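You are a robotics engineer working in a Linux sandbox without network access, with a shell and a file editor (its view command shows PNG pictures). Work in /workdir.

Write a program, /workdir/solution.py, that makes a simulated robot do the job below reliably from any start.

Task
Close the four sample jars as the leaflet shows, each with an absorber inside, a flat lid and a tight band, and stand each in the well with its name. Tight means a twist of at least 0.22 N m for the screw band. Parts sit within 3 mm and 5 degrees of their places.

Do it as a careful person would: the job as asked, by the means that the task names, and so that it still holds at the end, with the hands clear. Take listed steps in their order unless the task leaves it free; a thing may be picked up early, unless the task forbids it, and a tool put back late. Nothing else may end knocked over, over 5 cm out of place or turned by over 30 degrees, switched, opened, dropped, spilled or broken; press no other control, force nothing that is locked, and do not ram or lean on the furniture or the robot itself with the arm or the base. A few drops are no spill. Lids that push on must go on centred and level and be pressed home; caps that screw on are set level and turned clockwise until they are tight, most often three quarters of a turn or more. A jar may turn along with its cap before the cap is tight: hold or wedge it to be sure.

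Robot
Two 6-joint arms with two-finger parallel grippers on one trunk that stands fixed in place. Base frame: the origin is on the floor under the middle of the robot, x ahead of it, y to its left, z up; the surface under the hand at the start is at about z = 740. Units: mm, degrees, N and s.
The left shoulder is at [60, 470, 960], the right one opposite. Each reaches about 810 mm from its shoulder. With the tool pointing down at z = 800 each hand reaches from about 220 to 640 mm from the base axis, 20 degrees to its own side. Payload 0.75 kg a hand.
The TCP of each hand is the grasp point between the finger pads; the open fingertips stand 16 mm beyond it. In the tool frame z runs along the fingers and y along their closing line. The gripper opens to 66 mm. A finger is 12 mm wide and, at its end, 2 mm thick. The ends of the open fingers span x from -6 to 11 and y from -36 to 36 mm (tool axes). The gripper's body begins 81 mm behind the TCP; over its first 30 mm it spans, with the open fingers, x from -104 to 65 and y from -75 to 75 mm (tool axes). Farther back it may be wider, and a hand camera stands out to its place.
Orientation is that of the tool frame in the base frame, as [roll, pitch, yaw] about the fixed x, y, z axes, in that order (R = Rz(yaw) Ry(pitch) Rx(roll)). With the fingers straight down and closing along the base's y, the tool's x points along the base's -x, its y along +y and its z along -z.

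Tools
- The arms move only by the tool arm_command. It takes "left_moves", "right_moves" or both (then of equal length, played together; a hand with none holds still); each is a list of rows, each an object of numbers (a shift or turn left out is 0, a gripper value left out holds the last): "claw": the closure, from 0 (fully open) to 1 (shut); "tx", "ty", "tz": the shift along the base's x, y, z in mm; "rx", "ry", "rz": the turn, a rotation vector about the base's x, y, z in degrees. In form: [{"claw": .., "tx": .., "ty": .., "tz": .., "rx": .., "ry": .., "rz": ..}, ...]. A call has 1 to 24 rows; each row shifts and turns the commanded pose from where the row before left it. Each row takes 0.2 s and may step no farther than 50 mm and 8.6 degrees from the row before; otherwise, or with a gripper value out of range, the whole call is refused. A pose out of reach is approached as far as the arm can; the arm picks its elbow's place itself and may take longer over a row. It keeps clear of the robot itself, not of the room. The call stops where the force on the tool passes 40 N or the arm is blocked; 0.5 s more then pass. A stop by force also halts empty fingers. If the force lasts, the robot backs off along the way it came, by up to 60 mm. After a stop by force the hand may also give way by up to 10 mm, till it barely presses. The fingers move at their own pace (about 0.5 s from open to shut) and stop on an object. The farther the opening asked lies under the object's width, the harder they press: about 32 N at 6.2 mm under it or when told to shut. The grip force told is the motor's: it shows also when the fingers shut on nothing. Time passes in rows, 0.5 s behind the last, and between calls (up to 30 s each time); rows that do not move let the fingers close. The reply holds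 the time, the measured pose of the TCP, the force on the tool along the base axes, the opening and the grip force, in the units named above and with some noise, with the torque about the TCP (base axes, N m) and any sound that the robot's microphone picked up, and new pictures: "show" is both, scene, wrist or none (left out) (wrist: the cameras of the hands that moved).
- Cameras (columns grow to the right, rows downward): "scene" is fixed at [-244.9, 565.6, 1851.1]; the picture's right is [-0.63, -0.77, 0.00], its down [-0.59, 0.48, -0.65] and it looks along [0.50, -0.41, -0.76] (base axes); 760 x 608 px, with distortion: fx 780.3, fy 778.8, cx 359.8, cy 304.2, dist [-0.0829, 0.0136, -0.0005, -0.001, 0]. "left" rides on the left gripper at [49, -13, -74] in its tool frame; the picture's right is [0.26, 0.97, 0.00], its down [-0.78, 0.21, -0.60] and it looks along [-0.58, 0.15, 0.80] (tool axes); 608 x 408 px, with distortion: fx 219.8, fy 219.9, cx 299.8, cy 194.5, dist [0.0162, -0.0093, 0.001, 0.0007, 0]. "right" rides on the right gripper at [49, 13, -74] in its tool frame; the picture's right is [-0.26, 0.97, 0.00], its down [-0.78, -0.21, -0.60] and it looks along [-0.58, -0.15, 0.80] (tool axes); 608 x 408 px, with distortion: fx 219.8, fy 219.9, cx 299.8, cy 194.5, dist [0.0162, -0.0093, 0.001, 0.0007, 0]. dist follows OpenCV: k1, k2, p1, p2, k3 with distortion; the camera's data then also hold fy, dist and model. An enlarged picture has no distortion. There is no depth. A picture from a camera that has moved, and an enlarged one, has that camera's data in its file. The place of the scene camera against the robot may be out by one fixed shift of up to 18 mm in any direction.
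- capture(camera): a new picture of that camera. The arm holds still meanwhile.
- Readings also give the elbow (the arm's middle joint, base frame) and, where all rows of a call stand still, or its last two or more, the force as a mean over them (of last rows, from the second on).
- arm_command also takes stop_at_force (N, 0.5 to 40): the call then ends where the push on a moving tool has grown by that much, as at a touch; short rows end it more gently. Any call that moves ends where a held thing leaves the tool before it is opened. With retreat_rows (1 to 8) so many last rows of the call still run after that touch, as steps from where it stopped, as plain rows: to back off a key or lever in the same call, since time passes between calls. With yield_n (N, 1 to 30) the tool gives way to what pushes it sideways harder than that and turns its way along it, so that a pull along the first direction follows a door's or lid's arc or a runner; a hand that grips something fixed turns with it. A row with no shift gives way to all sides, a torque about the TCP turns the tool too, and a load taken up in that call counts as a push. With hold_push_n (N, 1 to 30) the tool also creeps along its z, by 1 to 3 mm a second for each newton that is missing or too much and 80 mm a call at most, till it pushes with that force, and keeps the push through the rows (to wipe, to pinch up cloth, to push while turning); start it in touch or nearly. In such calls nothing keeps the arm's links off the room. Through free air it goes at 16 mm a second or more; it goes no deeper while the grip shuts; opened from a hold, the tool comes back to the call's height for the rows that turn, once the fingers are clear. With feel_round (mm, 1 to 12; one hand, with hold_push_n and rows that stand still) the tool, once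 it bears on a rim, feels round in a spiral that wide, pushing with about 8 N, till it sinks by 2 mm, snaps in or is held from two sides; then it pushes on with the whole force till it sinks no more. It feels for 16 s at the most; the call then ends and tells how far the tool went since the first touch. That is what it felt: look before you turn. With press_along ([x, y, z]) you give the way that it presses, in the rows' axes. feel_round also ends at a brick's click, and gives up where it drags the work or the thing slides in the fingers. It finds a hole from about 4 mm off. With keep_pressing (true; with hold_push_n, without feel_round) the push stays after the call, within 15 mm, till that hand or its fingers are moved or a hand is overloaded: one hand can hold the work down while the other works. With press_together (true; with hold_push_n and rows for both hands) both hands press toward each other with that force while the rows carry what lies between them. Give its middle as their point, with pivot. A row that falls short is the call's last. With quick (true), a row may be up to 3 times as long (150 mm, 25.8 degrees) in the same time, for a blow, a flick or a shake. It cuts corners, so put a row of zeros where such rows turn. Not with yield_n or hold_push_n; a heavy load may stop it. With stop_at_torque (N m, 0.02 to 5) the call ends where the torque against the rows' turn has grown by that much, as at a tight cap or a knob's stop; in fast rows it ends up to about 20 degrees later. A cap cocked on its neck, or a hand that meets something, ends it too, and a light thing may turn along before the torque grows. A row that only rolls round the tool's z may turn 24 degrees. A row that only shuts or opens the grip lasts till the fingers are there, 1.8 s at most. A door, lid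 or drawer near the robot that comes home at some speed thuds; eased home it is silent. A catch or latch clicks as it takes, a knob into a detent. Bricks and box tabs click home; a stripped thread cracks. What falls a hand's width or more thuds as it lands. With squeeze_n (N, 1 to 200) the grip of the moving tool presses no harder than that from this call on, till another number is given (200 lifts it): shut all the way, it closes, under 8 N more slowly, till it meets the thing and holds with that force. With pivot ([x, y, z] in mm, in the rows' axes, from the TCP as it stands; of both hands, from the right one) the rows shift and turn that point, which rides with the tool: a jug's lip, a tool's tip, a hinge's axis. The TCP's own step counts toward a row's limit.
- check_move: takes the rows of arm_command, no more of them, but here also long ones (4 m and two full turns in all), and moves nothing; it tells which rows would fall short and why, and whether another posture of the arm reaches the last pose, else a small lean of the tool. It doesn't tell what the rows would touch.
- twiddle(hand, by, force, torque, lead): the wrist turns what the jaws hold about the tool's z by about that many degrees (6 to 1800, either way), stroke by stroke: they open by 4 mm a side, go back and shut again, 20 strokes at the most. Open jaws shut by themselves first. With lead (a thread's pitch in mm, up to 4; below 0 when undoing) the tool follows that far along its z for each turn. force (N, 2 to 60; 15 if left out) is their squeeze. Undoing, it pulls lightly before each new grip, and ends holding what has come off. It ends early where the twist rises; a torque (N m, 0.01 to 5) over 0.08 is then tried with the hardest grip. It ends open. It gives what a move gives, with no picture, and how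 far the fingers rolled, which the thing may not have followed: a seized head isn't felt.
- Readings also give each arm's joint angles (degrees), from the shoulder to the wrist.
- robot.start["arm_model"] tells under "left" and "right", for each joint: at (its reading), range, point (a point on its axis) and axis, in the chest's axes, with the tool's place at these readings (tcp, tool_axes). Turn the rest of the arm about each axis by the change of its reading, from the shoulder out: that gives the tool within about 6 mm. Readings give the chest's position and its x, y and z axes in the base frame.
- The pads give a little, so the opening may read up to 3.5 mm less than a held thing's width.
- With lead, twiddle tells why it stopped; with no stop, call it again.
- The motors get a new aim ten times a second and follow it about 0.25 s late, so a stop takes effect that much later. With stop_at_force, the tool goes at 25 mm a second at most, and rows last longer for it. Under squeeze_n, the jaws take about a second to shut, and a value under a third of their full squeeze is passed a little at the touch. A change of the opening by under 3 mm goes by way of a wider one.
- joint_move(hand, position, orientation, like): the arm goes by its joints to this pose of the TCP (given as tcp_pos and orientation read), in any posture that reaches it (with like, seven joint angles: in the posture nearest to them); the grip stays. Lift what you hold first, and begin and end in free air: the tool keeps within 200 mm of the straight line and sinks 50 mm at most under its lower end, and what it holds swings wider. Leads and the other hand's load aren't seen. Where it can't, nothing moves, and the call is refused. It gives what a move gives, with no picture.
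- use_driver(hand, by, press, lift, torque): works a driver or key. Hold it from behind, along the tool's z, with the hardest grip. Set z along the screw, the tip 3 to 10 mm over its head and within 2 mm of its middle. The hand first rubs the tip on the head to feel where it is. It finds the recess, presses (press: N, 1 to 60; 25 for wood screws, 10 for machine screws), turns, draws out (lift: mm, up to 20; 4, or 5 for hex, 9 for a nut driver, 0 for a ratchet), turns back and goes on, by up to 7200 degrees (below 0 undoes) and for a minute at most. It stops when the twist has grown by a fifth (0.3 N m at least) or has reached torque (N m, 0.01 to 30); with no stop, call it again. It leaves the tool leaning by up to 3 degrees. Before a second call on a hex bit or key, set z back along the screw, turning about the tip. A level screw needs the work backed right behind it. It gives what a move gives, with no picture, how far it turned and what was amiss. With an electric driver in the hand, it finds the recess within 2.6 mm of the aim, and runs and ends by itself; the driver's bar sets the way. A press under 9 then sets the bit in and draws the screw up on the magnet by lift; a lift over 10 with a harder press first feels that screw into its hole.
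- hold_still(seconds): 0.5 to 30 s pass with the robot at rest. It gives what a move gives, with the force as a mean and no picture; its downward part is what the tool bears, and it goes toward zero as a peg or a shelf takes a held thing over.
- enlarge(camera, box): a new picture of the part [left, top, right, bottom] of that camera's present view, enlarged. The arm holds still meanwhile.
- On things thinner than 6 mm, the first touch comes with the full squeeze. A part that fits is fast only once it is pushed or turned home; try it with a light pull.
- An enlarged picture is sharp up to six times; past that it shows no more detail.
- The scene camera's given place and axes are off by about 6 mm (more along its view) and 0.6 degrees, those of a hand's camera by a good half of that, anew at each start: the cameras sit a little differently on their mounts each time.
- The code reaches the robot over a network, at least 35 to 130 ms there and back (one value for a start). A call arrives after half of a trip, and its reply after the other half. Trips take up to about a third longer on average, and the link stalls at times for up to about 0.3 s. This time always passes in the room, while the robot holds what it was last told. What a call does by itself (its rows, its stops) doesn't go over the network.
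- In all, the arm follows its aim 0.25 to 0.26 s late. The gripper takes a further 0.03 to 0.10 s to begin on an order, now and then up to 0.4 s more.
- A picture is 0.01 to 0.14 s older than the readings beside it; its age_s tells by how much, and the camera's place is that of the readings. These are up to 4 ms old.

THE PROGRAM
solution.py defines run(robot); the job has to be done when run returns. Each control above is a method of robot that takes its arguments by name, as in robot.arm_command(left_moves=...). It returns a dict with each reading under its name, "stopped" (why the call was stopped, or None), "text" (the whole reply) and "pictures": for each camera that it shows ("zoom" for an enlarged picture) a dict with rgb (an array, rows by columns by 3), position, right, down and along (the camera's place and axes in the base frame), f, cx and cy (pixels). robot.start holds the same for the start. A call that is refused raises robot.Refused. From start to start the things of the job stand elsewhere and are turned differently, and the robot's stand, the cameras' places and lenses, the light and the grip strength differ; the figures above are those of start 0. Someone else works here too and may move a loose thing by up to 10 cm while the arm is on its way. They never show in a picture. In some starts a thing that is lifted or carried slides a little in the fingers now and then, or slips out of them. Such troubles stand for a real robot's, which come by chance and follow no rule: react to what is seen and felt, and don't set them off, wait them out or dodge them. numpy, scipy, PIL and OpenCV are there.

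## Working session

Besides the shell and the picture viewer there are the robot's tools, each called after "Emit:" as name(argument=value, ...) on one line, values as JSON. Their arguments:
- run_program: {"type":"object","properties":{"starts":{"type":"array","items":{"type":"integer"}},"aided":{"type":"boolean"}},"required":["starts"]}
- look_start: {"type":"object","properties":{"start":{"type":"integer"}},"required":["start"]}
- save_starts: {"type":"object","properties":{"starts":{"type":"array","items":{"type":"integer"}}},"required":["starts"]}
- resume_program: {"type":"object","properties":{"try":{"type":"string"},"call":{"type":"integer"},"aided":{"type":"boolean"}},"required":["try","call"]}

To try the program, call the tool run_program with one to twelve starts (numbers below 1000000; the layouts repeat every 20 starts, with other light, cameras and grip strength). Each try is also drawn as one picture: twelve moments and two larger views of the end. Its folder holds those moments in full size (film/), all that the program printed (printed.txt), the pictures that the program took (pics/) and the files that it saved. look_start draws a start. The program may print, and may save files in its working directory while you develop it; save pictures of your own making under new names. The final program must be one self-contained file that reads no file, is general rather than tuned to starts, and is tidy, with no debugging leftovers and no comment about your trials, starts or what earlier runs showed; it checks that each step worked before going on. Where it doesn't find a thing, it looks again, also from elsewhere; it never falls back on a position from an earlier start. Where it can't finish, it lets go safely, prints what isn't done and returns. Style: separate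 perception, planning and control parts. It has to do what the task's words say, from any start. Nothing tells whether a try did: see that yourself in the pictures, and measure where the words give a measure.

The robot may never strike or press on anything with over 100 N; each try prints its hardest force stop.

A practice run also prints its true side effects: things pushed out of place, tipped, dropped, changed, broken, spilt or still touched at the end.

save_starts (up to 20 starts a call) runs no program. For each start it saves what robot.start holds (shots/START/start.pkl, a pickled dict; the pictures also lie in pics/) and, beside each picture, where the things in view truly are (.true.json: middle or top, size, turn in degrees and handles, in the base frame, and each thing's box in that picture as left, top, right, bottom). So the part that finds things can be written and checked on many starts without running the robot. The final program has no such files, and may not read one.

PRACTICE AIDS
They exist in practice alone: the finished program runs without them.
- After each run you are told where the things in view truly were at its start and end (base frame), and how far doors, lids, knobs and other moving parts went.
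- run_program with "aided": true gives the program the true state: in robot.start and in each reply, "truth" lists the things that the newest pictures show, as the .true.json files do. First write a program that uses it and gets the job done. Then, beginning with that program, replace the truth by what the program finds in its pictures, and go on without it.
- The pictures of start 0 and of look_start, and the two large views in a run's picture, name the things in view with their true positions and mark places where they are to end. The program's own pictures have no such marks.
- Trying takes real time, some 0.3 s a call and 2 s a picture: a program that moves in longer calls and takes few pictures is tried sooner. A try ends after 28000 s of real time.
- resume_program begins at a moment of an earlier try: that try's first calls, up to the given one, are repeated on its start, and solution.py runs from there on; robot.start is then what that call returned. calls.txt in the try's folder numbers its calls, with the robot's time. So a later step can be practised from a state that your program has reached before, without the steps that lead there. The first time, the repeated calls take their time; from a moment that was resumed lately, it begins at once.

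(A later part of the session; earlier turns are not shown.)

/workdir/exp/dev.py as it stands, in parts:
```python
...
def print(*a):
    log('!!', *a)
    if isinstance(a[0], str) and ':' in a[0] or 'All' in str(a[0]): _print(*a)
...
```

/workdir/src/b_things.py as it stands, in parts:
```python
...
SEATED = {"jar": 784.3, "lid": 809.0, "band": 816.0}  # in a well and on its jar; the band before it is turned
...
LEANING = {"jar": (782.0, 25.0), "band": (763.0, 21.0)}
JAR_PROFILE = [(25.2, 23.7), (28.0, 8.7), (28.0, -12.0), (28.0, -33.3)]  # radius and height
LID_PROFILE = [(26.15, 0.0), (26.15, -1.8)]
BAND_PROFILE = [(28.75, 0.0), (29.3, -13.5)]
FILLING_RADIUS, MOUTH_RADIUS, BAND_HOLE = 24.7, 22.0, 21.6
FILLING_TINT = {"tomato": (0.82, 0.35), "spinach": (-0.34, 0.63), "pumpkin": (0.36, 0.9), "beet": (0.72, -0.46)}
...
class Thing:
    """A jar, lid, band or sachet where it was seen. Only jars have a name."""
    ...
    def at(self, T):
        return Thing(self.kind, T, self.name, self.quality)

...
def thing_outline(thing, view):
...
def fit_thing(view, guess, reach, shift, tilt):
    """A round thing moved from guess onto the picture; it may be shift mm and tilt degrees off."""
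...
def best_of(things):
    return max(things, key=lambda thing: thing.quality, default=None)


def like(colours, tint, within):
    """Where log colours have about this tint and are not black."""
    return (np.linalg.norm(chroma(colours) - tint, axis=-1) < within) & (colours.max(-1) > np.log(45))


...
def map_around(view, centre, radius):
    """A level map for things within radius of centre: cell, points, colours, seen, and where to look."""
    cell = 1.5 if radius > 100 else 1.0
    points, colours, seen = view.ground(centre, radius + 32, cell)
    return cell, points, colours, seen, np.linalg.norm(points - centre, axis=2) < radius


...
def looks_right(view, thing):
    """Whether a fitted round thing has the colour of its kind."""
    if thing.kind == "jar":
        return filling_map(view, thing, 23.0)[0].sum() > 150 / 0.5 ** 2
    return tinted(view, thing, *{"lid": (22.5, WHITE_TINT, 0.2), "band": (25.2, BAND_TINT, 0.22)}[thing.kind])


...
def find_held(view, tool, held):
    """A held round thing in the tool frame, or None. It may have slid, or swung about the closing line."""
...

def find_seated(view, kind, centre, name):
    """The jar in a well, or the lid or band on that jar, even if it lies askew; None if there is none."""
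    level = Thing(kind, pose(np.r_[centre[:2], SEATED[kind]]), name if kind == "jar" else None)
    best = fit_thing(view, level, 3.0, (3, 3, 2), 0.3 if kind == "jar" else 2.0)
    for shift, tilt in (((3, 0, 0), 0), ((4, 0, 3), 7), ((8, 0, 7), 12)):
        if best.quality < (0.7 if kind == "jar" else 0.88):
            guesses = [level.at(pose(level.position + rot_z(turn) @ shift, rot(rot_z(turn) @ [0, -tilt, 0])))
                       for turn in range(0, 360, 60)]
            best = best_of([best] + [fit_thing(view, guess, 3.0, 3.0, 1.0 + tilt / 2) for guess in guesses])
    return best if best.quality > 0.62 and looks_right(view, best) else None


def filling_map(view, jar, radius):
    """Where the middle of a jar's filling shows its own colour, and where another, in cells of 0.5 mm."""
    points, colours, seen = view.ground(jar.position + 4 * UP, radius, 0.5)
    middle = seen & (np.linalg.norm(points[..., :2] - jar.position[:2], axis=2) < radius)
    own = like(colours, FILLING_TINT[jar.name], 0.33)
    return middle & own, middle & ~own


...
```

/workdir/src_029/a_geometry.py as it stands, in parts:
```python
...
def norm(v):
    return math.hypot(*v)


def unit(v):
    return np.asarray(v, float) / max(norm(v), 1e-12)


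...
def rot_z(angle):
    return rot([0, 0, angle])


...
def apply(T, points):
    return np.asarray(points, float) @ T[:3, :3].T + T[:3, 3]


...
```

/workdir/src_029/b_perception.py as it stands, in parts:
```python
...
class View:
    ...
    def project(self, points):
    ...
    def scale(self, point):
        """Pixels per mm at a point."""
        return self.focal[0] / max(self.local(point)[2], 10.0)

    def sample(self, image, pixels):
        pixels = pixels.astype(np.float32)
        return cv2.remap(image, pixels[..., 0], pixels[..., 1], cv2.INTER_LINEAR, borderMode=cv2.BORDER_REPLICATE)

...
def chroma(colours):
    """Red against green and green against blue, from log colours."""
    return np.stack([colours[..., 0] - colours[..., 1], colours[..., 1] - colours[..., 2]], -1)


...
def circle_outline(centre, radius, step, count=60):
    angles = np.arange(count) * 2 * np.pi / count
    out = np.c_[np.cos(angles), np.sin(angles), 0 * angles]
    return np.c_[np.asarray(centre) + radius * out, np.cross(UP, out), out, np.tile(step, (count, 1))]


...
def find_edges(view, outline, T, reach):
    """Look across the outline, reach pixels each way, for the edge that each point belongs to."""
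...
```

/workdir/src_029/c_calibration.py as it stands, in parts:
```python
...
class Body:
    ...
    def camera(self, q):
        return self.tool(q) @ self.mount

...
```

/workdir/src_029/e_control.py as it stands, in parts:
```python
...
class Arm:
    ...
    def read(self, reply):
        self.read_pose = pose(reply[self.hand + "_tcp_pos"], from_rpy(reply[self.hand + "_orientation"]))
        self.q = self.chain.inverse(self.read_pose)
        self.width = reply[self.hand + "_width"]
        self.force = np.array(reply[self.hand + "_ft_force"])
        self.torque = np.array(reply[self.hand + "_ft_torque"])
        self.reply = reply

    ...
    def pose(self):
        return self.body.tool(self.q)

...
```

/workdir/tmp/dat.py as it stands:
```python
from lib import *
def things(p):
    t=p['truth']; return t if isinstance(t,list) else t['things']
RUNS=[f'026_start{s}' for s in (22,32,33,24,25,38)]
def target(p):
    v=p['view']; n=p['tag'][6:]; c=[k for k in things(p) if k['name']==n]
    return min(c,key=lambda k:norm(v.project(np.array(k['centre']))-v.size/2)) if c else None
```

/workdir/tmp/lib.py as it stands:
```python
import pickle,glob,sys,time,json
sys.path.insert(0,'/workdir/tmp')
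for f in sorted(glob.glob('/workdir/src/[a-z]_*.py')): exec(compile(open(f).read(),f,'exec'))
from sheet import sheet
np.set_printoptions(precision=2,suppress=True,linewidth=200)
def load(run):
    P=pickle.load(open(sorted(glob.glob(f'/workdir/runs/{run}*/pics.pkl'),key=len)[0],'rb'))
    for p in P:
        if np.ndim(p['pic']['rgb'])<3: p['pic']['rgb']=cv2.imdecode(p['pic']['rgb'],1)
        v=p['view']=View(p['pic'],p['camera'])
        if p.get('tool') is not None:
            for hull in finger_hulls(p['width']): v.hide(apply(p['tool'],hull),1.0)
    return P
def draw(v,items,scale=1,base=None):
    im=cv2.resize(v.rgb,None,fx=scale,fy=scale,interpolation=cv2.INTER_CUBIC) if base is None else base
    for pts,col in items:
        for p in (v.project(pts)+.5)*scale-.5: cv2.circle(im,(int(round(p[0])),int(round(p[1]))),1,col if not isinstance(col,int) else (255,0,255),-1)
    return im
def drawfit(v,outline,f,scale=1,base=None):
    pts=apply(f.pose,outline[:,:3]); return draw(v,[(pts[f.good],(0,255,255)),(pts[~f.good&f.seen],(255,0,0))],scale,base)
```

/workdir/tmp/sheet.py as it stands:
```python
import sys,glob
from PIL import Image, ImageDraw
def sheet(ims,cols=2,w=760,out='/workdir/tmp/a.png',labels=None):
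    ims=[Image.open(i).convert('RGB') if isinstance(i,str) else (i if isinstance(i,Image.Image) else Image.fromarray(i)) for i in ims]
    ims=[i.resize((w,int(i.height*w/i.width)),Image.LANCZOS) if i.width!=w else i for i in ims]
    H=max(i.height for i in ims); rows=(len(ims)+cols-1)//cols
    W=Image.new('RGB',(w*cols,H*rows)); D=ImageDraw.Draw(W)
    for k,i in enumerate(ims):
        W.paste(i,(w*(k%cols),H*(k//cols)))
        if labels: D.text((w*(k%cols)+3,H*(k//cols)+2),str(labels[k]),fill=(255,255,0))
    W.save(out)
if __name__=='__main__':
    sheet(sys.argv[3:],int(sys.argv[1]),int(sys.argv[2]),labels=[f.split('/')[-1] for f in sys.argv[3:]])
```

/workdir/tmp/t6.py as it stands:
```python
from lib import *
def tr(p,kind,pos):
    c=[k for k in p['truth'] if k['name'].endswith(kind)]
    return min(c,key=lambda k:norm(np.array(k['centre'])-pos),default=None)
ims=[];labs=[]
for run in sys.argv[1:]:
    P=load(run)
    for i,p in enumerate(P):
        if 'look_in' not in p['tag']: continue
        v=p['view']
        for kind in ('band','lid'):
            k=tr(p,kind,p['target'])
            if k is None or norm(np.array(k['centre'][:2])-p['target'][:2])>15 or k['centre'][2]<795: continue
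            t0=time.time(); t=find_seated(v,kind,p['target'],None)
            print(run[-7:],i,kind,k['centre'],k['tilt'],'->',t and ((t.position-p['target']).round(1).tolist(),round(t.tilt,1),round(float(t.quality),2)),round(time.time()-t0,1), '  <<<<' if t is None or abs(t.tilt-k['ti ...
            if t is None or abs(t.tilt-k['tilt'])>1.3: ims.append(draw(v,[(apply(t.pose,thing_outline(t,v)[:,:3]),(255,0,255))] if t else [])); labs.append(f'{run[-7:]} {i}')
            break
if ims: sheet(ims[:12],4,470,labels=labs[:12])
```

```bash
cd /workdir; python - <<'E'
p='src/b_things.py'; s=open(p).read()
a=s.index('def find_seated'); b=s.index('def filling_map')
s=s[:a]+'''def find_seated(view, kind, centre, name):
    """The jar in a well, or the lid or band on that jar, even if it lies askew; None if there is none."""
    level = Thing(kind, pose(np.r_[centre[:2], SEATED[kind]]), name if kind == "jar" else None)
    best = fit_thing(view, level, 3.0, (3, 3, 2), 0.3)
    for aside, up, tilt in ASKEW[kind]:
        if best.quality < (0.7 if kind == "jar" else 0.93):
            guesses = [level.at(pose(level.position + rot_z(turn) @ [aside, 0, up], rot(rot_z(turn) @ [0, -tilt, 0])))
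                       for turn in range(0, 360, 30 if tilt else 60)]
            other = best_of(fit_thing(view, guess, 2.5, 3.0, 0.3 + abs(tilt) / 6) for guess in guesses)
            best = other if other.quality > best.quality + (0.03 if tilt else 0) else best
    return best if best.quality > 0.62 and looks_right(view, best) else None


'''+s[b:]
s=s.replace('''JAR_PROFILE = [''','''# Ways to come to rest beside the seat: so far aside, so much higher, and so tilted (the side it lies toward up).
ASKEW = {"jar": [(3, 0, 0), (4, 3, 7), (8, 7, 12)],
         "lid": [(2, 0, 0), (2, -2.5, 0), (5, 2, 7.3), (2, 1.8, 4.4), (9, 2, 8)],
         "band": [(2, 0, 0), (2, -3.5, 0), (0.5, 3, 8), (2.5, 3, 8), (2, 7, 0), (-4, 4, 16), (-7, 1, 29)]}
JAR_PROFILE = [''')
open(p,'w').write(s)
E
cd tmp; python t6.py 028 029_start5 029_start1 029_start12 | cut -c1-120 | grep -E '<<|band' | grep -vE '8[56].\.0\]' | awk '{k=$1 $4 $5 $6 $7} k!=l||/<</{print} {l=k}'
```

```text
_start5 98 band [405.0, 129.0, 813.0] 9 -> None 1.0   <<<<
_start5 99 band [405.0, 129.0, 813.0] 9 -> None 1.1   <<<<
_start5 100 band [405.0, 129.0, 813.0] 9 -> None 1.1   <<<<
_start5 101 band [405.0, 129.0, 813.0] 9 -> None 1.0   <<<<
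_start5 102 band [405.0, 129.0, 813.0] 9 -> None 1.0   <<<<
_start5 103 band [405.0, 129.0, 813.0] 9 -> None 1.0   <<<<
_start5 104 band [405.0, 129.0, 813.0] 9 -> None 1.0   <<<<
_start5 105 band [405.0, 129.0, 813.0] 9 -> None 1.0   <<<<
_start5 110 band [315.0, 115.0, 809.0] 0 -> ([-0.7, 0.7, 15.9], 0.0, 0.96) 0.0 
_start5 115 band [417.0, 36.0, 809.0] 0 -> ([0.0, -1.4, 15.8], 0.1, 0.97) 0.0 
_start5 120 band [331.0, 24.0, 812.0] 9 -> ([2.1, 1.7, 18.9], 9.5, 0.94) 0.8 
_start5 129 band [417.0, 36.0, 809.0] 0 -> ([0.6, -0.4, 16.4], 0.1, 0.98) 0.0 
_start5 137 band [316.0, 117.0, 810.0] 2 -> None 1.0   <<<<
_start5 138 band [319.0, 117.0, 811.0] 4 -> ([4.2, 1.9, 16.8], 5.5, 0.64) 1.0   <<<<
_start5 139 band [318.0, 115.0, 809.0] 1 -> ([1.8, 0.3, 15.8], 1.5, 0.68) 1.0 
_start5 140 band [319.0, 116.0, 810.0] 3 -> None 1.0   <<<<
_start1 112 band [337.0, 140.0, 809.0] 0 -> ([0.5, 0.6, 15.8], 0.1, 0.87) 1.0 
_start1 123 band [391.0, 26.0, 812.0] 7 -> ([1.7, 2.5, 18.9], 6.6, 0.96) 0.8 
_start1 126 band [390.0, 24.0, 809.0] 0 -> ([0.4, 0.3, 16.1], 0.1, 0.97) 0.0 
_start1 131 band [307.0, 53.0, 809.0] 0 -> ([0.9, 0.6, 15.8], 0.1, 0.96) 0.0 
_start1 133 band [390.0, 24.0, 809.0] 0 -> ([1.7, 0.4, 16.3], 0.0, 0.96) 0.0 
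_start1 141 band [305.0, 57.0, 810.0] 3 -> None 1.0   <<<<
_start1 142 band [304.0, 56.0, 810.0] 2 -> None 1.0   <<<<
_start1 143 band [305.0, 56.0, 810.0] 1 -> None 1.2   <<<<
_start1 144 band [305.0, 55.0, 809.0] 1 -> None 1.3   <<<<
_start1 145 band [305.0, 55.0, 809.0] 0 -> None 1.2   <<<<
_start1 146 band [305.0, 55.0, 809.0] 0 -> None 1.0   <<<<
_start1 147 band [305.0, 55.0, 809.0] 0 -> None 1.0   <<<<
_start1 148 band [306.0, 53.0, 809.0] 0 -> None 1.0   <<<<
_start1 149 band [337.0, 142.0, 809.0] 0 -> None 1.0   <<<<
_start1 150 band [337.0, 142.0, 809.0] 0 -> None 1.0   <<<<
_start1 151 band [336.0, 142.0, 809.0] 0 -> ([0.3, 1.4, 15.8], 0.2, 0.75) 1.0 
_start1 152 band [336.0, 142.0, 809.0] 0 -> None 1.0   <<<<
start12 143 lid [404.0, 124.0, 807.0] 0 -> None 0.5   <<<<
start12 144 lid [404.0, 124.0, 807.0] 0 -> None 0.5   <<<<
start12 145 lid [404.0, 124.0, 807.0] 0 -> None 0.6   <<<<
start12 146 lid [404.0, 124.0, 807.0] 0 -> None 0.5   <<<<
start12 147 lid [404.0, 124.0, 807.0] 0 -> None 0.6   <<<<
start12 148 lid [404.0, 124.0, 807.0] 0 -> None 0.5   <<<<
start12 149 lid [404.0, 124.0, 807.0] 0 -> None 0.5   <<<<
start12 150 lid [404.0, 124.0, 807.0] 0 -> None 0.5   <<<<
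start12 155 band [316.0, 119.0, 812.0] 8 -> ([0.6, 1.4, 16.3], 7.8, 0.91) 1.0 
start12 158 band [318.0, 125.0, 811.0] 31 -> None 1.0   <<<<
start12 163 band [318.0, 124.0, 810.0] 29 -> ([2.9, 9.3, 13.9], 28.9, 0.66) 1.0 
start12 165 band [318.0, 124.0, 810.0] 29 -> None 1.0   <<<<
```

View /workdir/tmp/a.png

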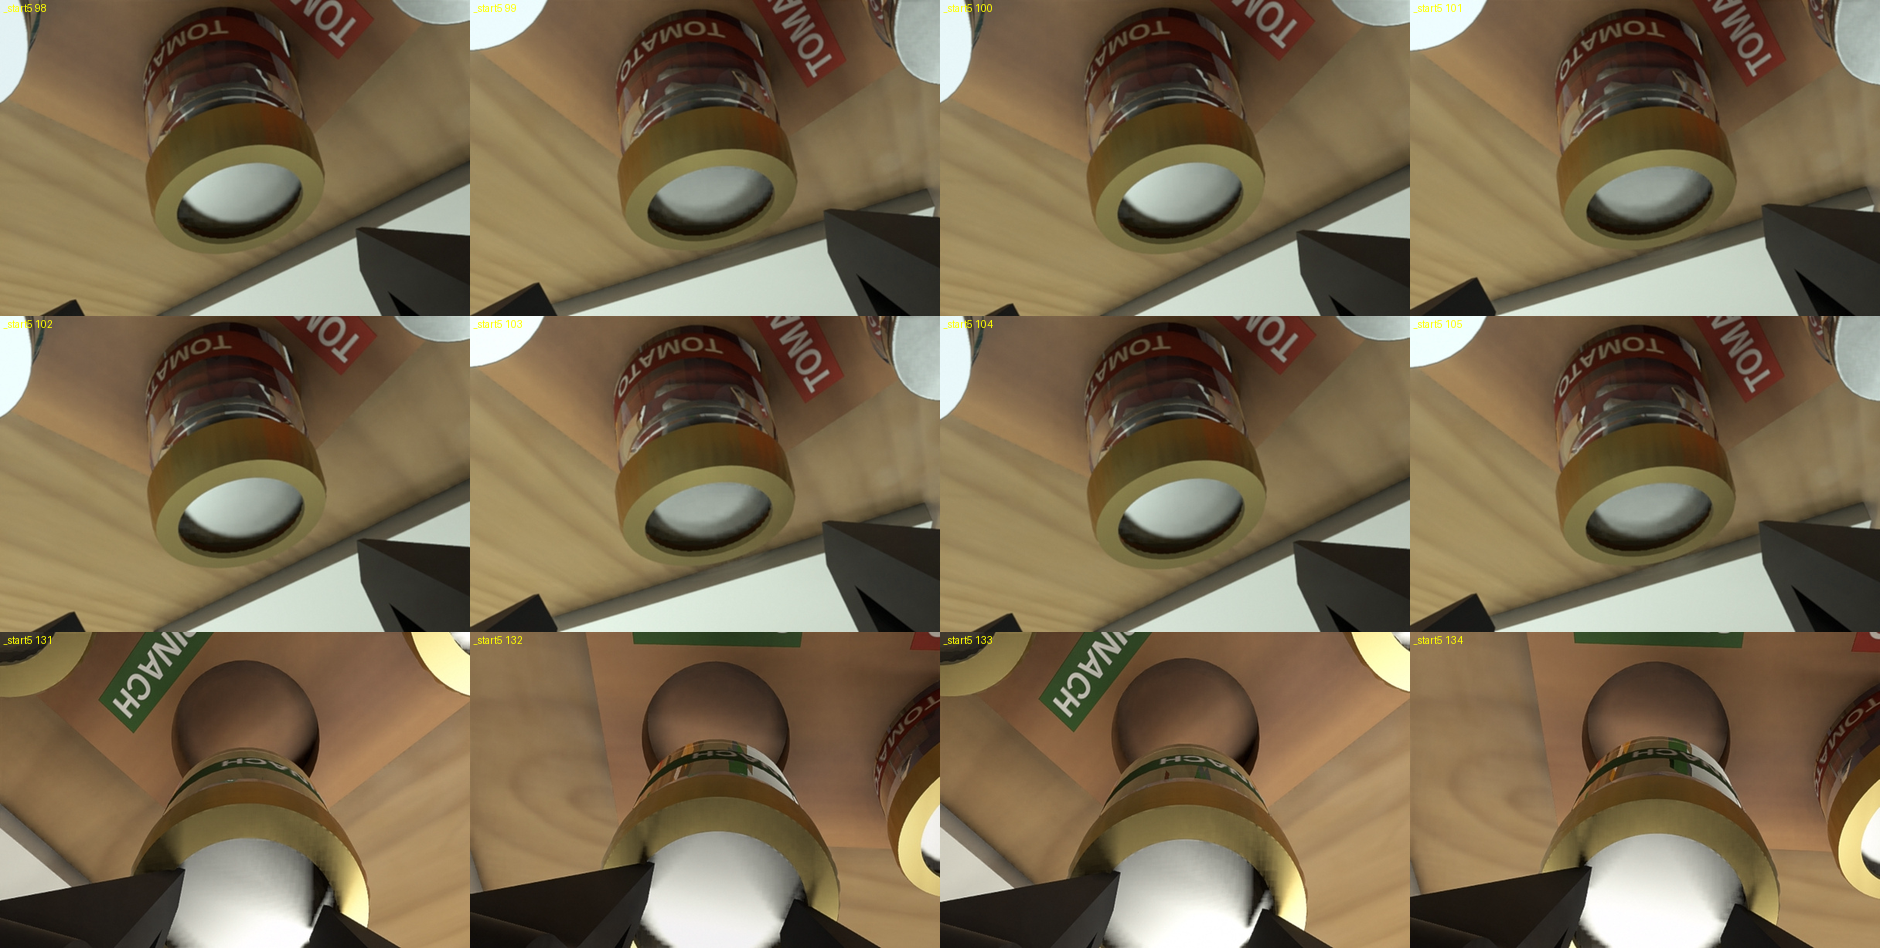

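```bash
cd /workdir/tmp; cat > t7.py <<'E'
from lib import *
import lib
lr=looks_right
def spy(view,t):
    r=lr(view,t); px=view.project(apply(t.pose, circle_outline((0,0,0),25.2 if t.kind=='band' else 22.5,ANY,24)[:,:3])); c=chroma(view.sample(view.log,px[None]))[0]
    print('  q',round(t.quality,2),t.position.round(1),round(t.tilt,1),r,np.percentile(c,[20,50,80],0).T.round(2).tolist()); ims.append(draw(view,[(apply(t.pose,thing_outline(t,view)[:,:3]),(255,0,255))])); return r
lib.looks_right=spy
ims=[]
for run,idx,kind in (('029_start5',(98,99,110),'band'),('029_start1',(112,141,149),'band'),('029_start12',(143,),'lid'),('029_start12',(143,158),'band')):
    P=load(run)
    for i in idx:
        n=len(ims); print(run,i); find_seated(P[i]['view'],kind,P[i]['target'],None)
        if len(ims)==n: ims.append(P[i]['view'].rgb)
sheet(ims,3,500)
E
python t7.py
```

```text
029_start5 98
029_start5 99
029_start5 110
  q 0.96 [318.7 122.  815.9] 0.0 True [[0.04, 0.05, 0.05], [0.46, 0.47, 0.47]]
029_start1 112
  q 0.87 [342.4 141.7 815.8] 0.1 True [[0.16, 0.16, 0.18], [0.46, 0.47, 0.48]]
029_start1 141
029_start1 149
029_start12 143
029_start12 143
  q 0.95 [406.3 127.6 817.7] 8.1 True [[0.15, 0.16, 0.17], [0.46, 0.48, 0.49]]
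029_start12 158
```

View /workdir/tmp/a.png

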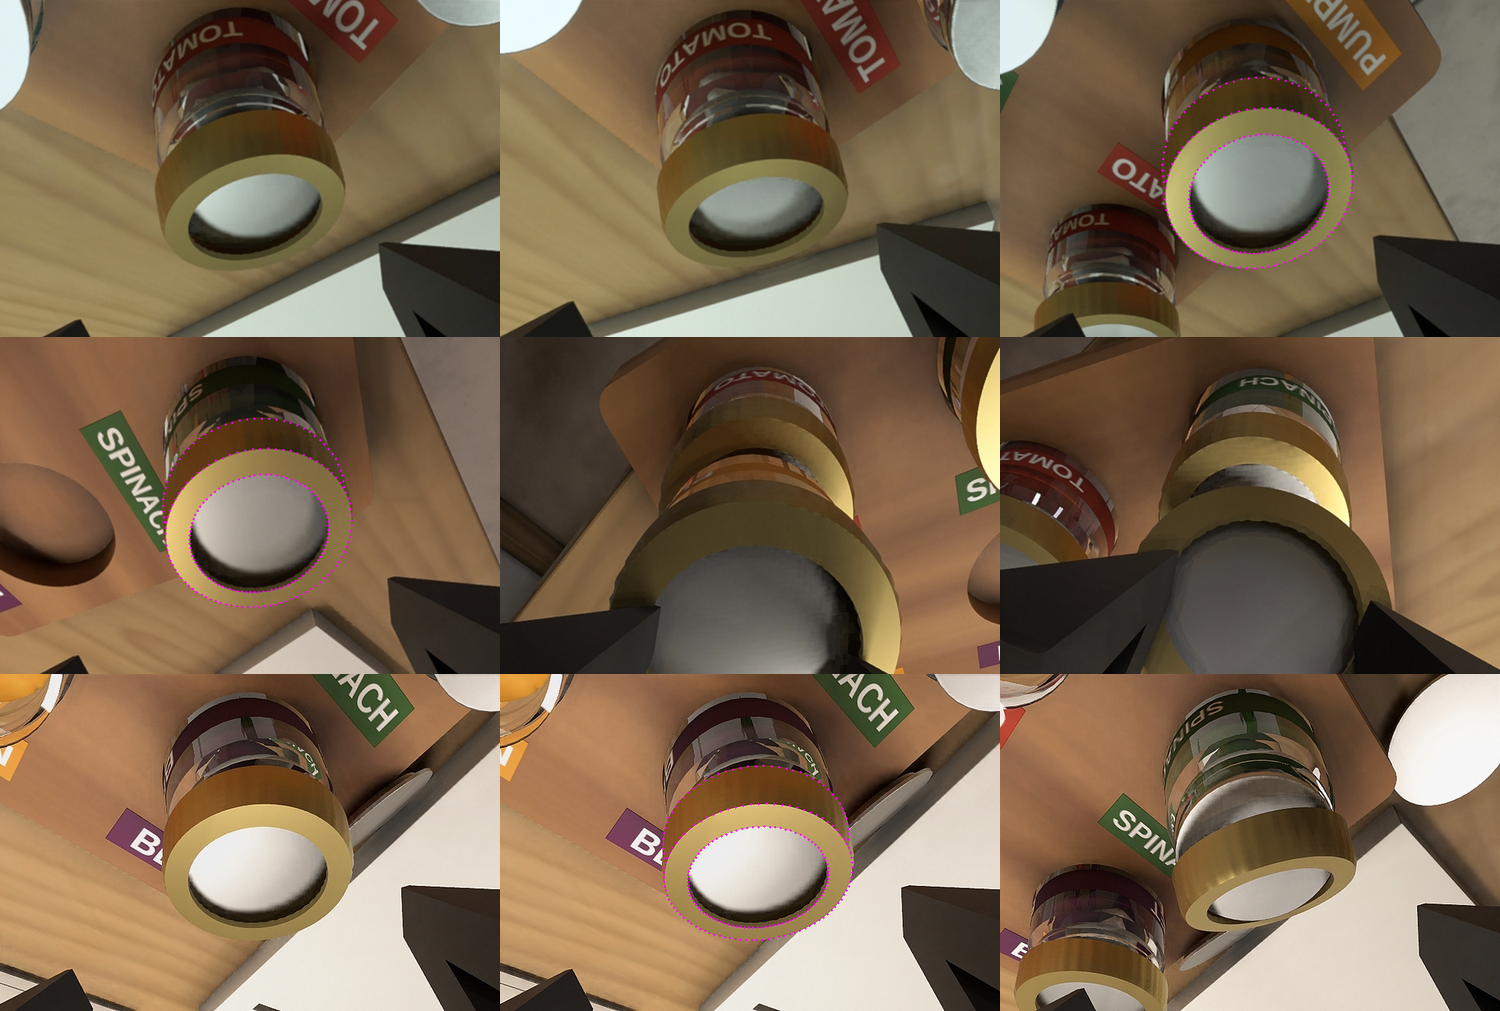

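```bash
cd /workdir/tmp; sed -i 's/(0.5, 3, 8), (2.5, 3, 8), (2, 7, 0), (-4, 4, 16), (-7, 1, 29)/(-1.5, 3, 8), (-4, 3, 9), (2, 7, 0), (-6, 3, 17), (-10, 0, 29)/' ../src/b_things.py; python - <<'E'
from lib import *
P=load('029_start5')
print([(k['name'],k['size']) for k in P[97]['truth'] if 'band' in k['name'] or 'lid' in k['name'] or 'tomato' in k['name']][:6])
# residual of each outline part in held-band pictures, mm outward
for run in ('029_start5','029_start1','029_start12'):
    P=load(run)
    for i,p in enumerate(P):
        v=p['view']
        if p['tag'].endswith('check_hold') and p['held'][0]=='band':
            h=find_held(v,p['tool'],Thing('band',p['held'][1])); t=h.at(p['tool']@h.pose)
        elif 'look_in' in p['tag'] and 'add_band' in p['tag']:
            t=find_seated(v,'band',p['target'],None)
            if t is None or t.quality<0.9: continue
        else: continue
        o=thing_outline(t,v); hits,ac,st,seen=find_edges(v,o,t.pose,0.7*v.scale(t.position)); pts=apply(t.pose,o[:,:3])
        e=((hits-v.project(pts))*ac).sum(1)/np.array([v.scale(q) for q in pts]); eye=apply(inv(t.pose),v.camera[:3,3]); c=o[:,6:8]@unit(eye[:2]); part=np.minimum(np.arange(len(o))//90,2)
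        def m(s): s=s&(st>0.3); return '%5.2f'%np.median(e[s]) if s.sum()>3 else '   - '
        print(run[-3:],i,'el %2.0f d %3.0f'%(np.degrees(np.arcsin(unit(eye)[2])),norm(eye)),' | '.join(' '.join(m((part==k)&s) for s in (c>0.7,(abs(c)<0.7),c<-0.7)) for k in range(3)))
E
```

```text
[('tomato jar', [56.0, 56.0, 58.0]), ('flat lid', [52.0, 52.0, 5.0]), ('flat lid', [52.0, 52.0, 5.0]), ('flat lid', [52.0, 52.0, 5.0]), ('flat lid', [52.0, 52.0, 5.0]), ('screw band', [59.0, 59.0, 14.0])]
rt5 29 el 63 d  97  0.11  0.03  0.02 | -0.10 -0.01 -0.02 |  0.43 -0.20    - 
rt5 97 el 27 d  98 -0.03 -0.10  0.04 | -0.00 -0.07  0.03 |  0.01  0.08    - 
rt5 98 el 33 d 159  0.03 -0.06  0.03 | -0.05 -0.08  0.02 |  0.24  0.16    - 
rt5 100 el 34 d 162  0.03 -0.08  0.04 | -0.04 -0.07  0.02 |  0.20  0.15    - 
rt5 102 el 33 d 160  0.02 -0.10  0.05 | -0.04 -0.07  0.02 |  0.16  0.10    - 
rt5 104 el 33 d 159  0.03 -0.07  0.04 | -0.04 -0.07  0.02 |  0.25  0.16    - 
rt5 109 el 40 d  99 -0.07 -0.13 -0.03 | -0.00 -0.04  0.16 |  0.06  0.09    - 
rt5 110 el 51 d 158  0.02 -0.09 -0.00 | -0.03 -0.04  0.09 |  0.17  0.26    - 
rt5 114 el 44 d  98 -0.11 -0.15 -0.01 |  0.01 -0.08  0.14 |  0.05  0.12    - 
rt5 115 el 60 d 157  0.01 -0.14 -0.06 | -0.05 -0.03  0.19 |  0.19  0.10    - 
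rt5 119 el 58 d  99  0.04 -0.06 -0.02 | -0.06 -0.04  0.36 |  0.24  0.24    - 
rt5 120 el 49 d 157 -0.01 -0.10 -0.06 | -0.03  0.01  0.09 |  0.25  0.21    - 
rt5 121 el 51 d 154 -0.01 -0.14 -0.02 | -0.02 -0.00  0.15 |  0.23  0.31    - 
rt5 122 el 48 d 158 -0.00 -0.12 -0.06 | -0.03 -0.01  0.09 |  0.31  0.20    - 
rt5 123 el 50 d 153  0.00 -0.16 -0.02 | -0.02 -0.01  0.18 |  0.19  0.25    - 
rt5 124 el 48 d 157 -0.01 -0.11 -0.07 | -0.03 -0.02  0.08 |  0.22  0.19    - 
rt5 125 el 50 d 153 -0.00 -0.14 -0.02 | -0.01 -0.01  0.16 |  0.22  0.31    - 
rt5 126 el 49 d 156 -0.01 -0.10 -0.06 | -0.03  0.01  0.08 |  0.28  0.21    - 
rt5 127 el 50 d 153  0.01 -0.15 -0.02 | -0.02 -0.01  0.17 |  0.21  0.21    - 
rt1 111 el 32 d  95 -0.03 -0.12  0.05 | -0.01 -0.11  0.04 |  0.06  0.07    - 
rt1 122 el 48 d  93 -0.04 -0.12 -0.03 | -0.02  0.02  0.15 |  0.08  0.13    - 
rt1 123 el 51 d 157  0.01 -0.08 -0.02 | -0.03 -0.01  0.07 |  0.26  0.21    - 
rt1 125 el 43 d  93 -0.09 -0.13 -0.00 |  0.03 -0.06  0.13 |  0.06  0.10    - 
rt1 126 el 58 d 157  0.01 -0.09 -0.04 | -0.05 -0.04  0.19 |  0.19  0.12    - 
rt1 130 el 66 d  93  0.03 -0.08  0.03 | -0.13  0.01  0.05 |  0.10    -     - 
rt1 131 el 59 d 156  0.03 -0.06 -0.02 | -0.06 -0.03  0.17 |  0.21  0.23    - 
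t12 142 el 27 d  90  0.01 -0.11  0.05 | -0.06 -0.13  0.04 |  0.06  0.02    - 
t12 143 el 42 d 154  0.03 -0.09  0.08 | -0.05 -0.18  0.03 |  0.20  0.12    - 
t12 144 el 37 d 160  0.03 -0.06  0.07 | -0.04 -0.13  0.01 |  0.20  0.17    - 
t12 145 el 43 d 156  0.02 -0.07  0.07 | -0.06 -0.18  0.04 |  0.24  0.16    - 
t12 146 el 37 d 160  0.03 -0.06  0.07 | -0.04 -0.14  0.01 |  0.21  0.18    - 
t12 147 el 43 d 158  0.03 -0.07  0.06 | -0.07 -0.18  0.03 |  0.20  0.14    - 
t12 148 el 37 d 159  0.03 -0.06  0.07 | -0.05 -0.14  0.02 |  0.22  0.17    - 
t12 149 el 43 d 157  0.03 -0.09  0.07 | -0.07 -0.17  0.04 |  0.23  0.15    - 
t12 150 el 37 d 159  0.03 -0.13  0.08 | -0.04 -0.18  0.03 |  0.16  0.12    - 
t12 154 el 39 d  90  0.01 -0.13  0.06 | -0.05 -0.15  0.07 |  0.10  0.13    - 
t12 157 el 31 d  89  0.01 -0.10  0.07 | -0.07 -0.12  0.06 |  0.08  0.04    - 
t12 162 el 38 d  89  0.01 -0.04  0.04 | -0.03 -0.09  0.04 |  0.28  0.25    - 
```

```bash
cd /workdir/tmp; sed -i 's/^BAND_PROFILE = .*/BAND_PROFILE = [(28.7, 0.0), (29.5, -13.7)]/; s/24.7, 22.0, 21.6$/24.7, 22.0, 21.55/' ../src/b_things.py; python - <<'E'
from lib import *
for run in ('029_start5','029_start1','029_start12'):
    P=load(run)
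    for i,p in enumerate(P):
        v=p['view']
        if p['tag'].endswith('check_hold') and p['held'][0]=='lid':
            h=find_held(v,p['tool'],Thing('lid',p['held'][1])); t=h.at(p['tool']@h.pose)
        elif 'look_in' in p['tag'] and 'add_band' in p['tag']:
            t=find_seated(v,'lid',p['target'],None)
            if t is None or t.quality<0.9: continue
        else: continue
        o=thing_outline(t,v); hits,ac,st,seen=find_edges(v,o,t.pose,0.6*v.scale(t.position)); pts=apply(t.pose,o[:,:3])
        e=((hits-v.project(pts))*ac).sum(1)/np.array([v.scale(q) for q in pts]); eye=apply(inv(t.pose),v.camera[:3,3]); c=o[:,6:8]@unit(eye[:2]); part=np.minimum(np.arange(len(o))//90,2)
        def m(s): s=s&(st>0.3); return '%5.2f'%np.median(e[s]) if s.sum()>3 else '   - '
        print(run[-3:],i,'el %2.0f d %3.0f q %.2f tilt %.1f'%(np.degrees(np.arcsin(unit(eye)[2])),norm(eye),t.quality,t.tilt),' | '.join(' '.join(m((part==k)&s) for s in (c>0.7,(abs(c)<0.7),c<-0.7)) for k in range(2)))
E
python t3.py
```

```text
rt5 75 el 28 d 100 q 0.89 tilt 0.0  0.01  0.00 -0.01 | -0.36    -     - 
rt5 80 el 40 d 101 q 0.96 tilt 0.5  0.02 -0.02  0.01 | -0.16 -0.02    - 
rt5 85 el 46 d 101 q 0.96 tilt 0.6  0.01 -0.01  0.00 | -0.09    -     - 
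rt5 90 el 57 d 100 q 1.00 tilt 1.0 -0.02  0.01 -0.01 |  0.22    -     - 
rt5 93 el 42 d 163 q 0.97 tilt 0.1  0.06 -0.01  0.02 | -0.13 -0.13    - 
rt5 106 el 53 d 162 q 0.96 tilt 0.0  0.00  0.01 -0.01 |  0.06 -0.03    - 
rt5 111 el 60 d 160 q 0.96 tilt 1.0 -0.01 -0.02  0.04 |  0.14 -0.27    - 
rt5 116 el 60 d 164 q 0.95 tilt 0.1 -0.02  0.02 -0.03 |  0.14 -0.24    - 
rt1 95 el 32 d  99 q 0.97 tilt 0.6  0.02  0.01 -0.01 | -0.26    -     - 
rt1 100 el 52 d 101 q 0.98 tilt 0.9  0.01 -0.00 -0.00 | -0.03    -     - 
rt1 105 el 51 d  96 q 0.89 tilt 0.3  0.01  0.10 -0.03 |  0.09    -     - 
rt1 108 el 51 d 164 q 0.97 tilt 0.1 -0.00  0.01  0.01 | -0.05 -0.34    - 
rt1 113 el 60 d 164 q 0.94 tilt 0.1 -0.01  0.01  0.02 |  0.01 -0.25    - 
rt1 116 el 59 d 162 q 0.94 tilt 0.1 -0.00 -0.01  0.01 | -0.01 -0.24    - 
rt1 127 el 59 d 164 q 0.95 tilt 0.1 -0.02  0.01 -0.00 |  0.01 -0.17    - 
t12 75 el 28 d  92 q 0.95 tilt 0.9  0.02  0.02 -0.01 | -0.29    -     - 
t12 83 el 28 d  94 q 0.96 tilt 1.2  0.02  0.02 -0.02 | -0.25    -     - 
t12 88 el 40 d  92 q 0.94 tilt 0.7  0.01 -0.01  0.01 | -0.08 -0.03    - 
t12 98 el 40 d  92 q 0.98 tilt 0.9  0.03  0.00 -0.01 | -0.06    -     - 
t12 136 el 52 d 164 q 0.97 tilt 0.1  0.00 -0.01  0.02 | -0.04 -0.21    - 
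t12 151 el 53 d 167 q 0.95 tilt 0.1  0.01 -0.00 -0.00 | -0.01 -0.10    - 
028 72 lid lean 34 examine [-0.52 -0.66] same [-0.34 -0.43] dz -0.4 q 0.73
028 78 lid lean 22 examine [-1.03  0.15] same [-0.99  0.32] dz 0.5 q 0.33
028 84 lid lean 16 examine [ 0.32 -0.68] same [ 0.67 -0.29] dz -0.3 q 0.39
029_start5 75 lid lean 34 examine [ 0.42 -0.78] same [ 0.51 -0.38] dz -0.4 q 0.82
029_start5 80 lid lean 22 examine [-0.66  0.19] same [0.4  0.07] dz 1.0 q 0.42
029_start5 85 lid lean 16 examine [ 0.19 -0.43] same [ 0.17 -0.3 ] dz -0.7 q 0.39
029_start5 90 lid lean 4 examine [-1.49  0.47] same [-1.61  0.84] dz -0.7 q 0.26
029_start5 97 band lean 34 examine [-0.41  0.43] same [-1.1   0.39] dz -2.0 q 0.37
029_start5 109 band lean 23 examine [-0.94 -0.61] same [-0.31 -0.26] dz -0.3 q 0.72
029_start5 114 band lean 16 examine [-0.26  0.29] same [0.13 0.24] dz -0.3 q 0.94
029_start5 119 band lean 4 examine [-1.04 -0.39] same [-0.62  0.08] dz -0.5 q 0.77
029_start1 95 lid lean 27 examine [0.23 0.17] same [-0.07  0.68] dz -1.0 q 0.62
029_start1 100 lid lean 10 examine [-1.49 -0.3 ] same [-1.02 -0.02] dz 0.9 q 0.29
029_start1 105 lid lean 10 examine [1.03 0.17] same [1.41 0.33] dz 0.4 q 0.31
029_start1 111 band lean 28 examine [-0.62  0.11] same [-0.11  0.23] dz 0.4 q 0.79
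029_start1 122 band lean 10 examine [-0.1   0.33] same [-0.08  0.53] dz 0.5 q 0.93
029_start1 130 band lean 8 examine [-1.26  0.72] same [-0.76 -0.17] dz 0.5 q 0.70
029_start12 75 lid lean 33 examine [0.03 0.25] same [0.52 0.5 ] dz -0.5 q 0.81
029_start12 83 lid lean 33 examine [ 0.66 -0.56] same [ 0.84 -0.14] dz -0.7 q 0.61
029_start12 88 lid lean 22 examine [-1.12 -0.31] same [-0.01  0.44] dz 1.3 q 0.45
029_start12 98 lid lean 23 examine [ 0.47 -0.06] same [ 1.   -0.15] dz 0.8 q 0.43
029_start12 142 band lean 34 examine [316.64 187.03] same [317.06 187.03] dz 0.3 q 0.53
029_start12 154 band lean 22 examine [-0.63  0.92] same [0.01 1.3 ] dz 0.3 q 0.99
029_start12 162 band lean 22 examine [-0.61 -0.08] same [-0.67  0.2 ] dz 0.1 q 0.90
[-0.21 -0.17  0.11  0.11  1.  ] [0.8  0.4  0.82 0.4  0.  ]
[31.08 18.87 31.36 18.96  0.  ] [95.19 56.05 95.24 56.03  0.  ]
```

```bash
cd /workdir/tmp; sed -i 's/^LID_PROFILE = .*/LID_PROFILE = [(26.15, 0.0), (26.15, -1.6)]/' ../src/b_things.py; cat det.py | head -30; cat > t8.py <<'E'
from lib import *
P=load('029_start1'); ims=[]
for i in (34,35,42):
    p=P[i]; v=p['view']; print(i,p['tag'],p['target'],[ (k['centre'],k['tilt']) for k in p['truth'] if 'beet' in k['name']])
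    cell, points, colours, seen, near = map_around(v, np.array([478,522,781.]), 30)
    m=like(colours,FILLING_TINT['beet'],0.27)&seen
    ims+=[v.rgb, cv2.resize(np.dstack([m*255]*3).astype(np.uint8),(408,408),interpolation=0)]
sheet(ims,4,400)
E
python t8.py
```

```text
from dat import *
import collections
def truths(P):
    d={}
    for p in P:
        for k in things(p): d[tuple(k['centre'])]=k
    return list(d.values())
def top(k): return np.array(k['centre'])+[0,0,{'jar':5.3,'band':7,'lid':2.3,'sachet':8}[k['name'].split()[-1]]]
if __name__=='__main__':
  for r in sys.argv[1:] or RUNS:
    P=load(r); S=[p for p in P if p['tag']=='survey']; TR=[k for k in truths(S) if 'holder' not in k['name'] and 'board' not in k['name']]
    H=pickle.load(open(glob.glob(f'/workdir/runs/{r}/cal.pkl')[0],'rb'))[1]
    hits=collections.defaultdict(list); false=[]; t0=time.time()
    for i,p in enumerate(S):
        v=p['view']; c=v.camera[:3,3]+[40,0,0]
        for f,z in((spot_jars,781),(find_lids,768),(find_bands,762),(spot_sachets,760)):
            for t in f(v,np.r_[c[:2],z],300):
                m=[j for j,k in enumerate(TR) if k['name'].endswith(t.kind) and (t.name is None or t.name in k['name']) and t.apart(top(k))<25]
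                if m: hits[m[0]].append((round(t.quality,2),round(t.apart(top(TR[m[0]]))),round(t.position[2]-top(TR[m[0]])[2]),round(t.tilt)))
                else: false.append((i,t.kind,t.name,t.position.round().tolist(),round(float(t.quality),2),'H' if np.abs(apply(inv(H),t.position)[:2]).max()<95 else ''))
    print(r,round(time.time()-t0,1),'s')
    for j,k in sorted(enumerate(TR),key=lambda a:a[1]['name']):
        if len(hits[j])<2 or 'band' in k['name']: print('  ',k['name'],k['centre'],k['tilt'],[tuple(map(float,h)) for h in hits[j]])
    print('  false',false)
34 stand_jar/choose/inspect [458.69 507.3  781.  ] [([474.0, 520.0, 778.0], 30)]
35 stand_jar/choose/inspect [458.69 507.3  781.  ] [([474.0, 520.0, 778.0], 30)]
42 stand_jar/choose/inspect [459.31 507.37 781.  ] [([474.0, 520.0, 778.0], 30)]
```

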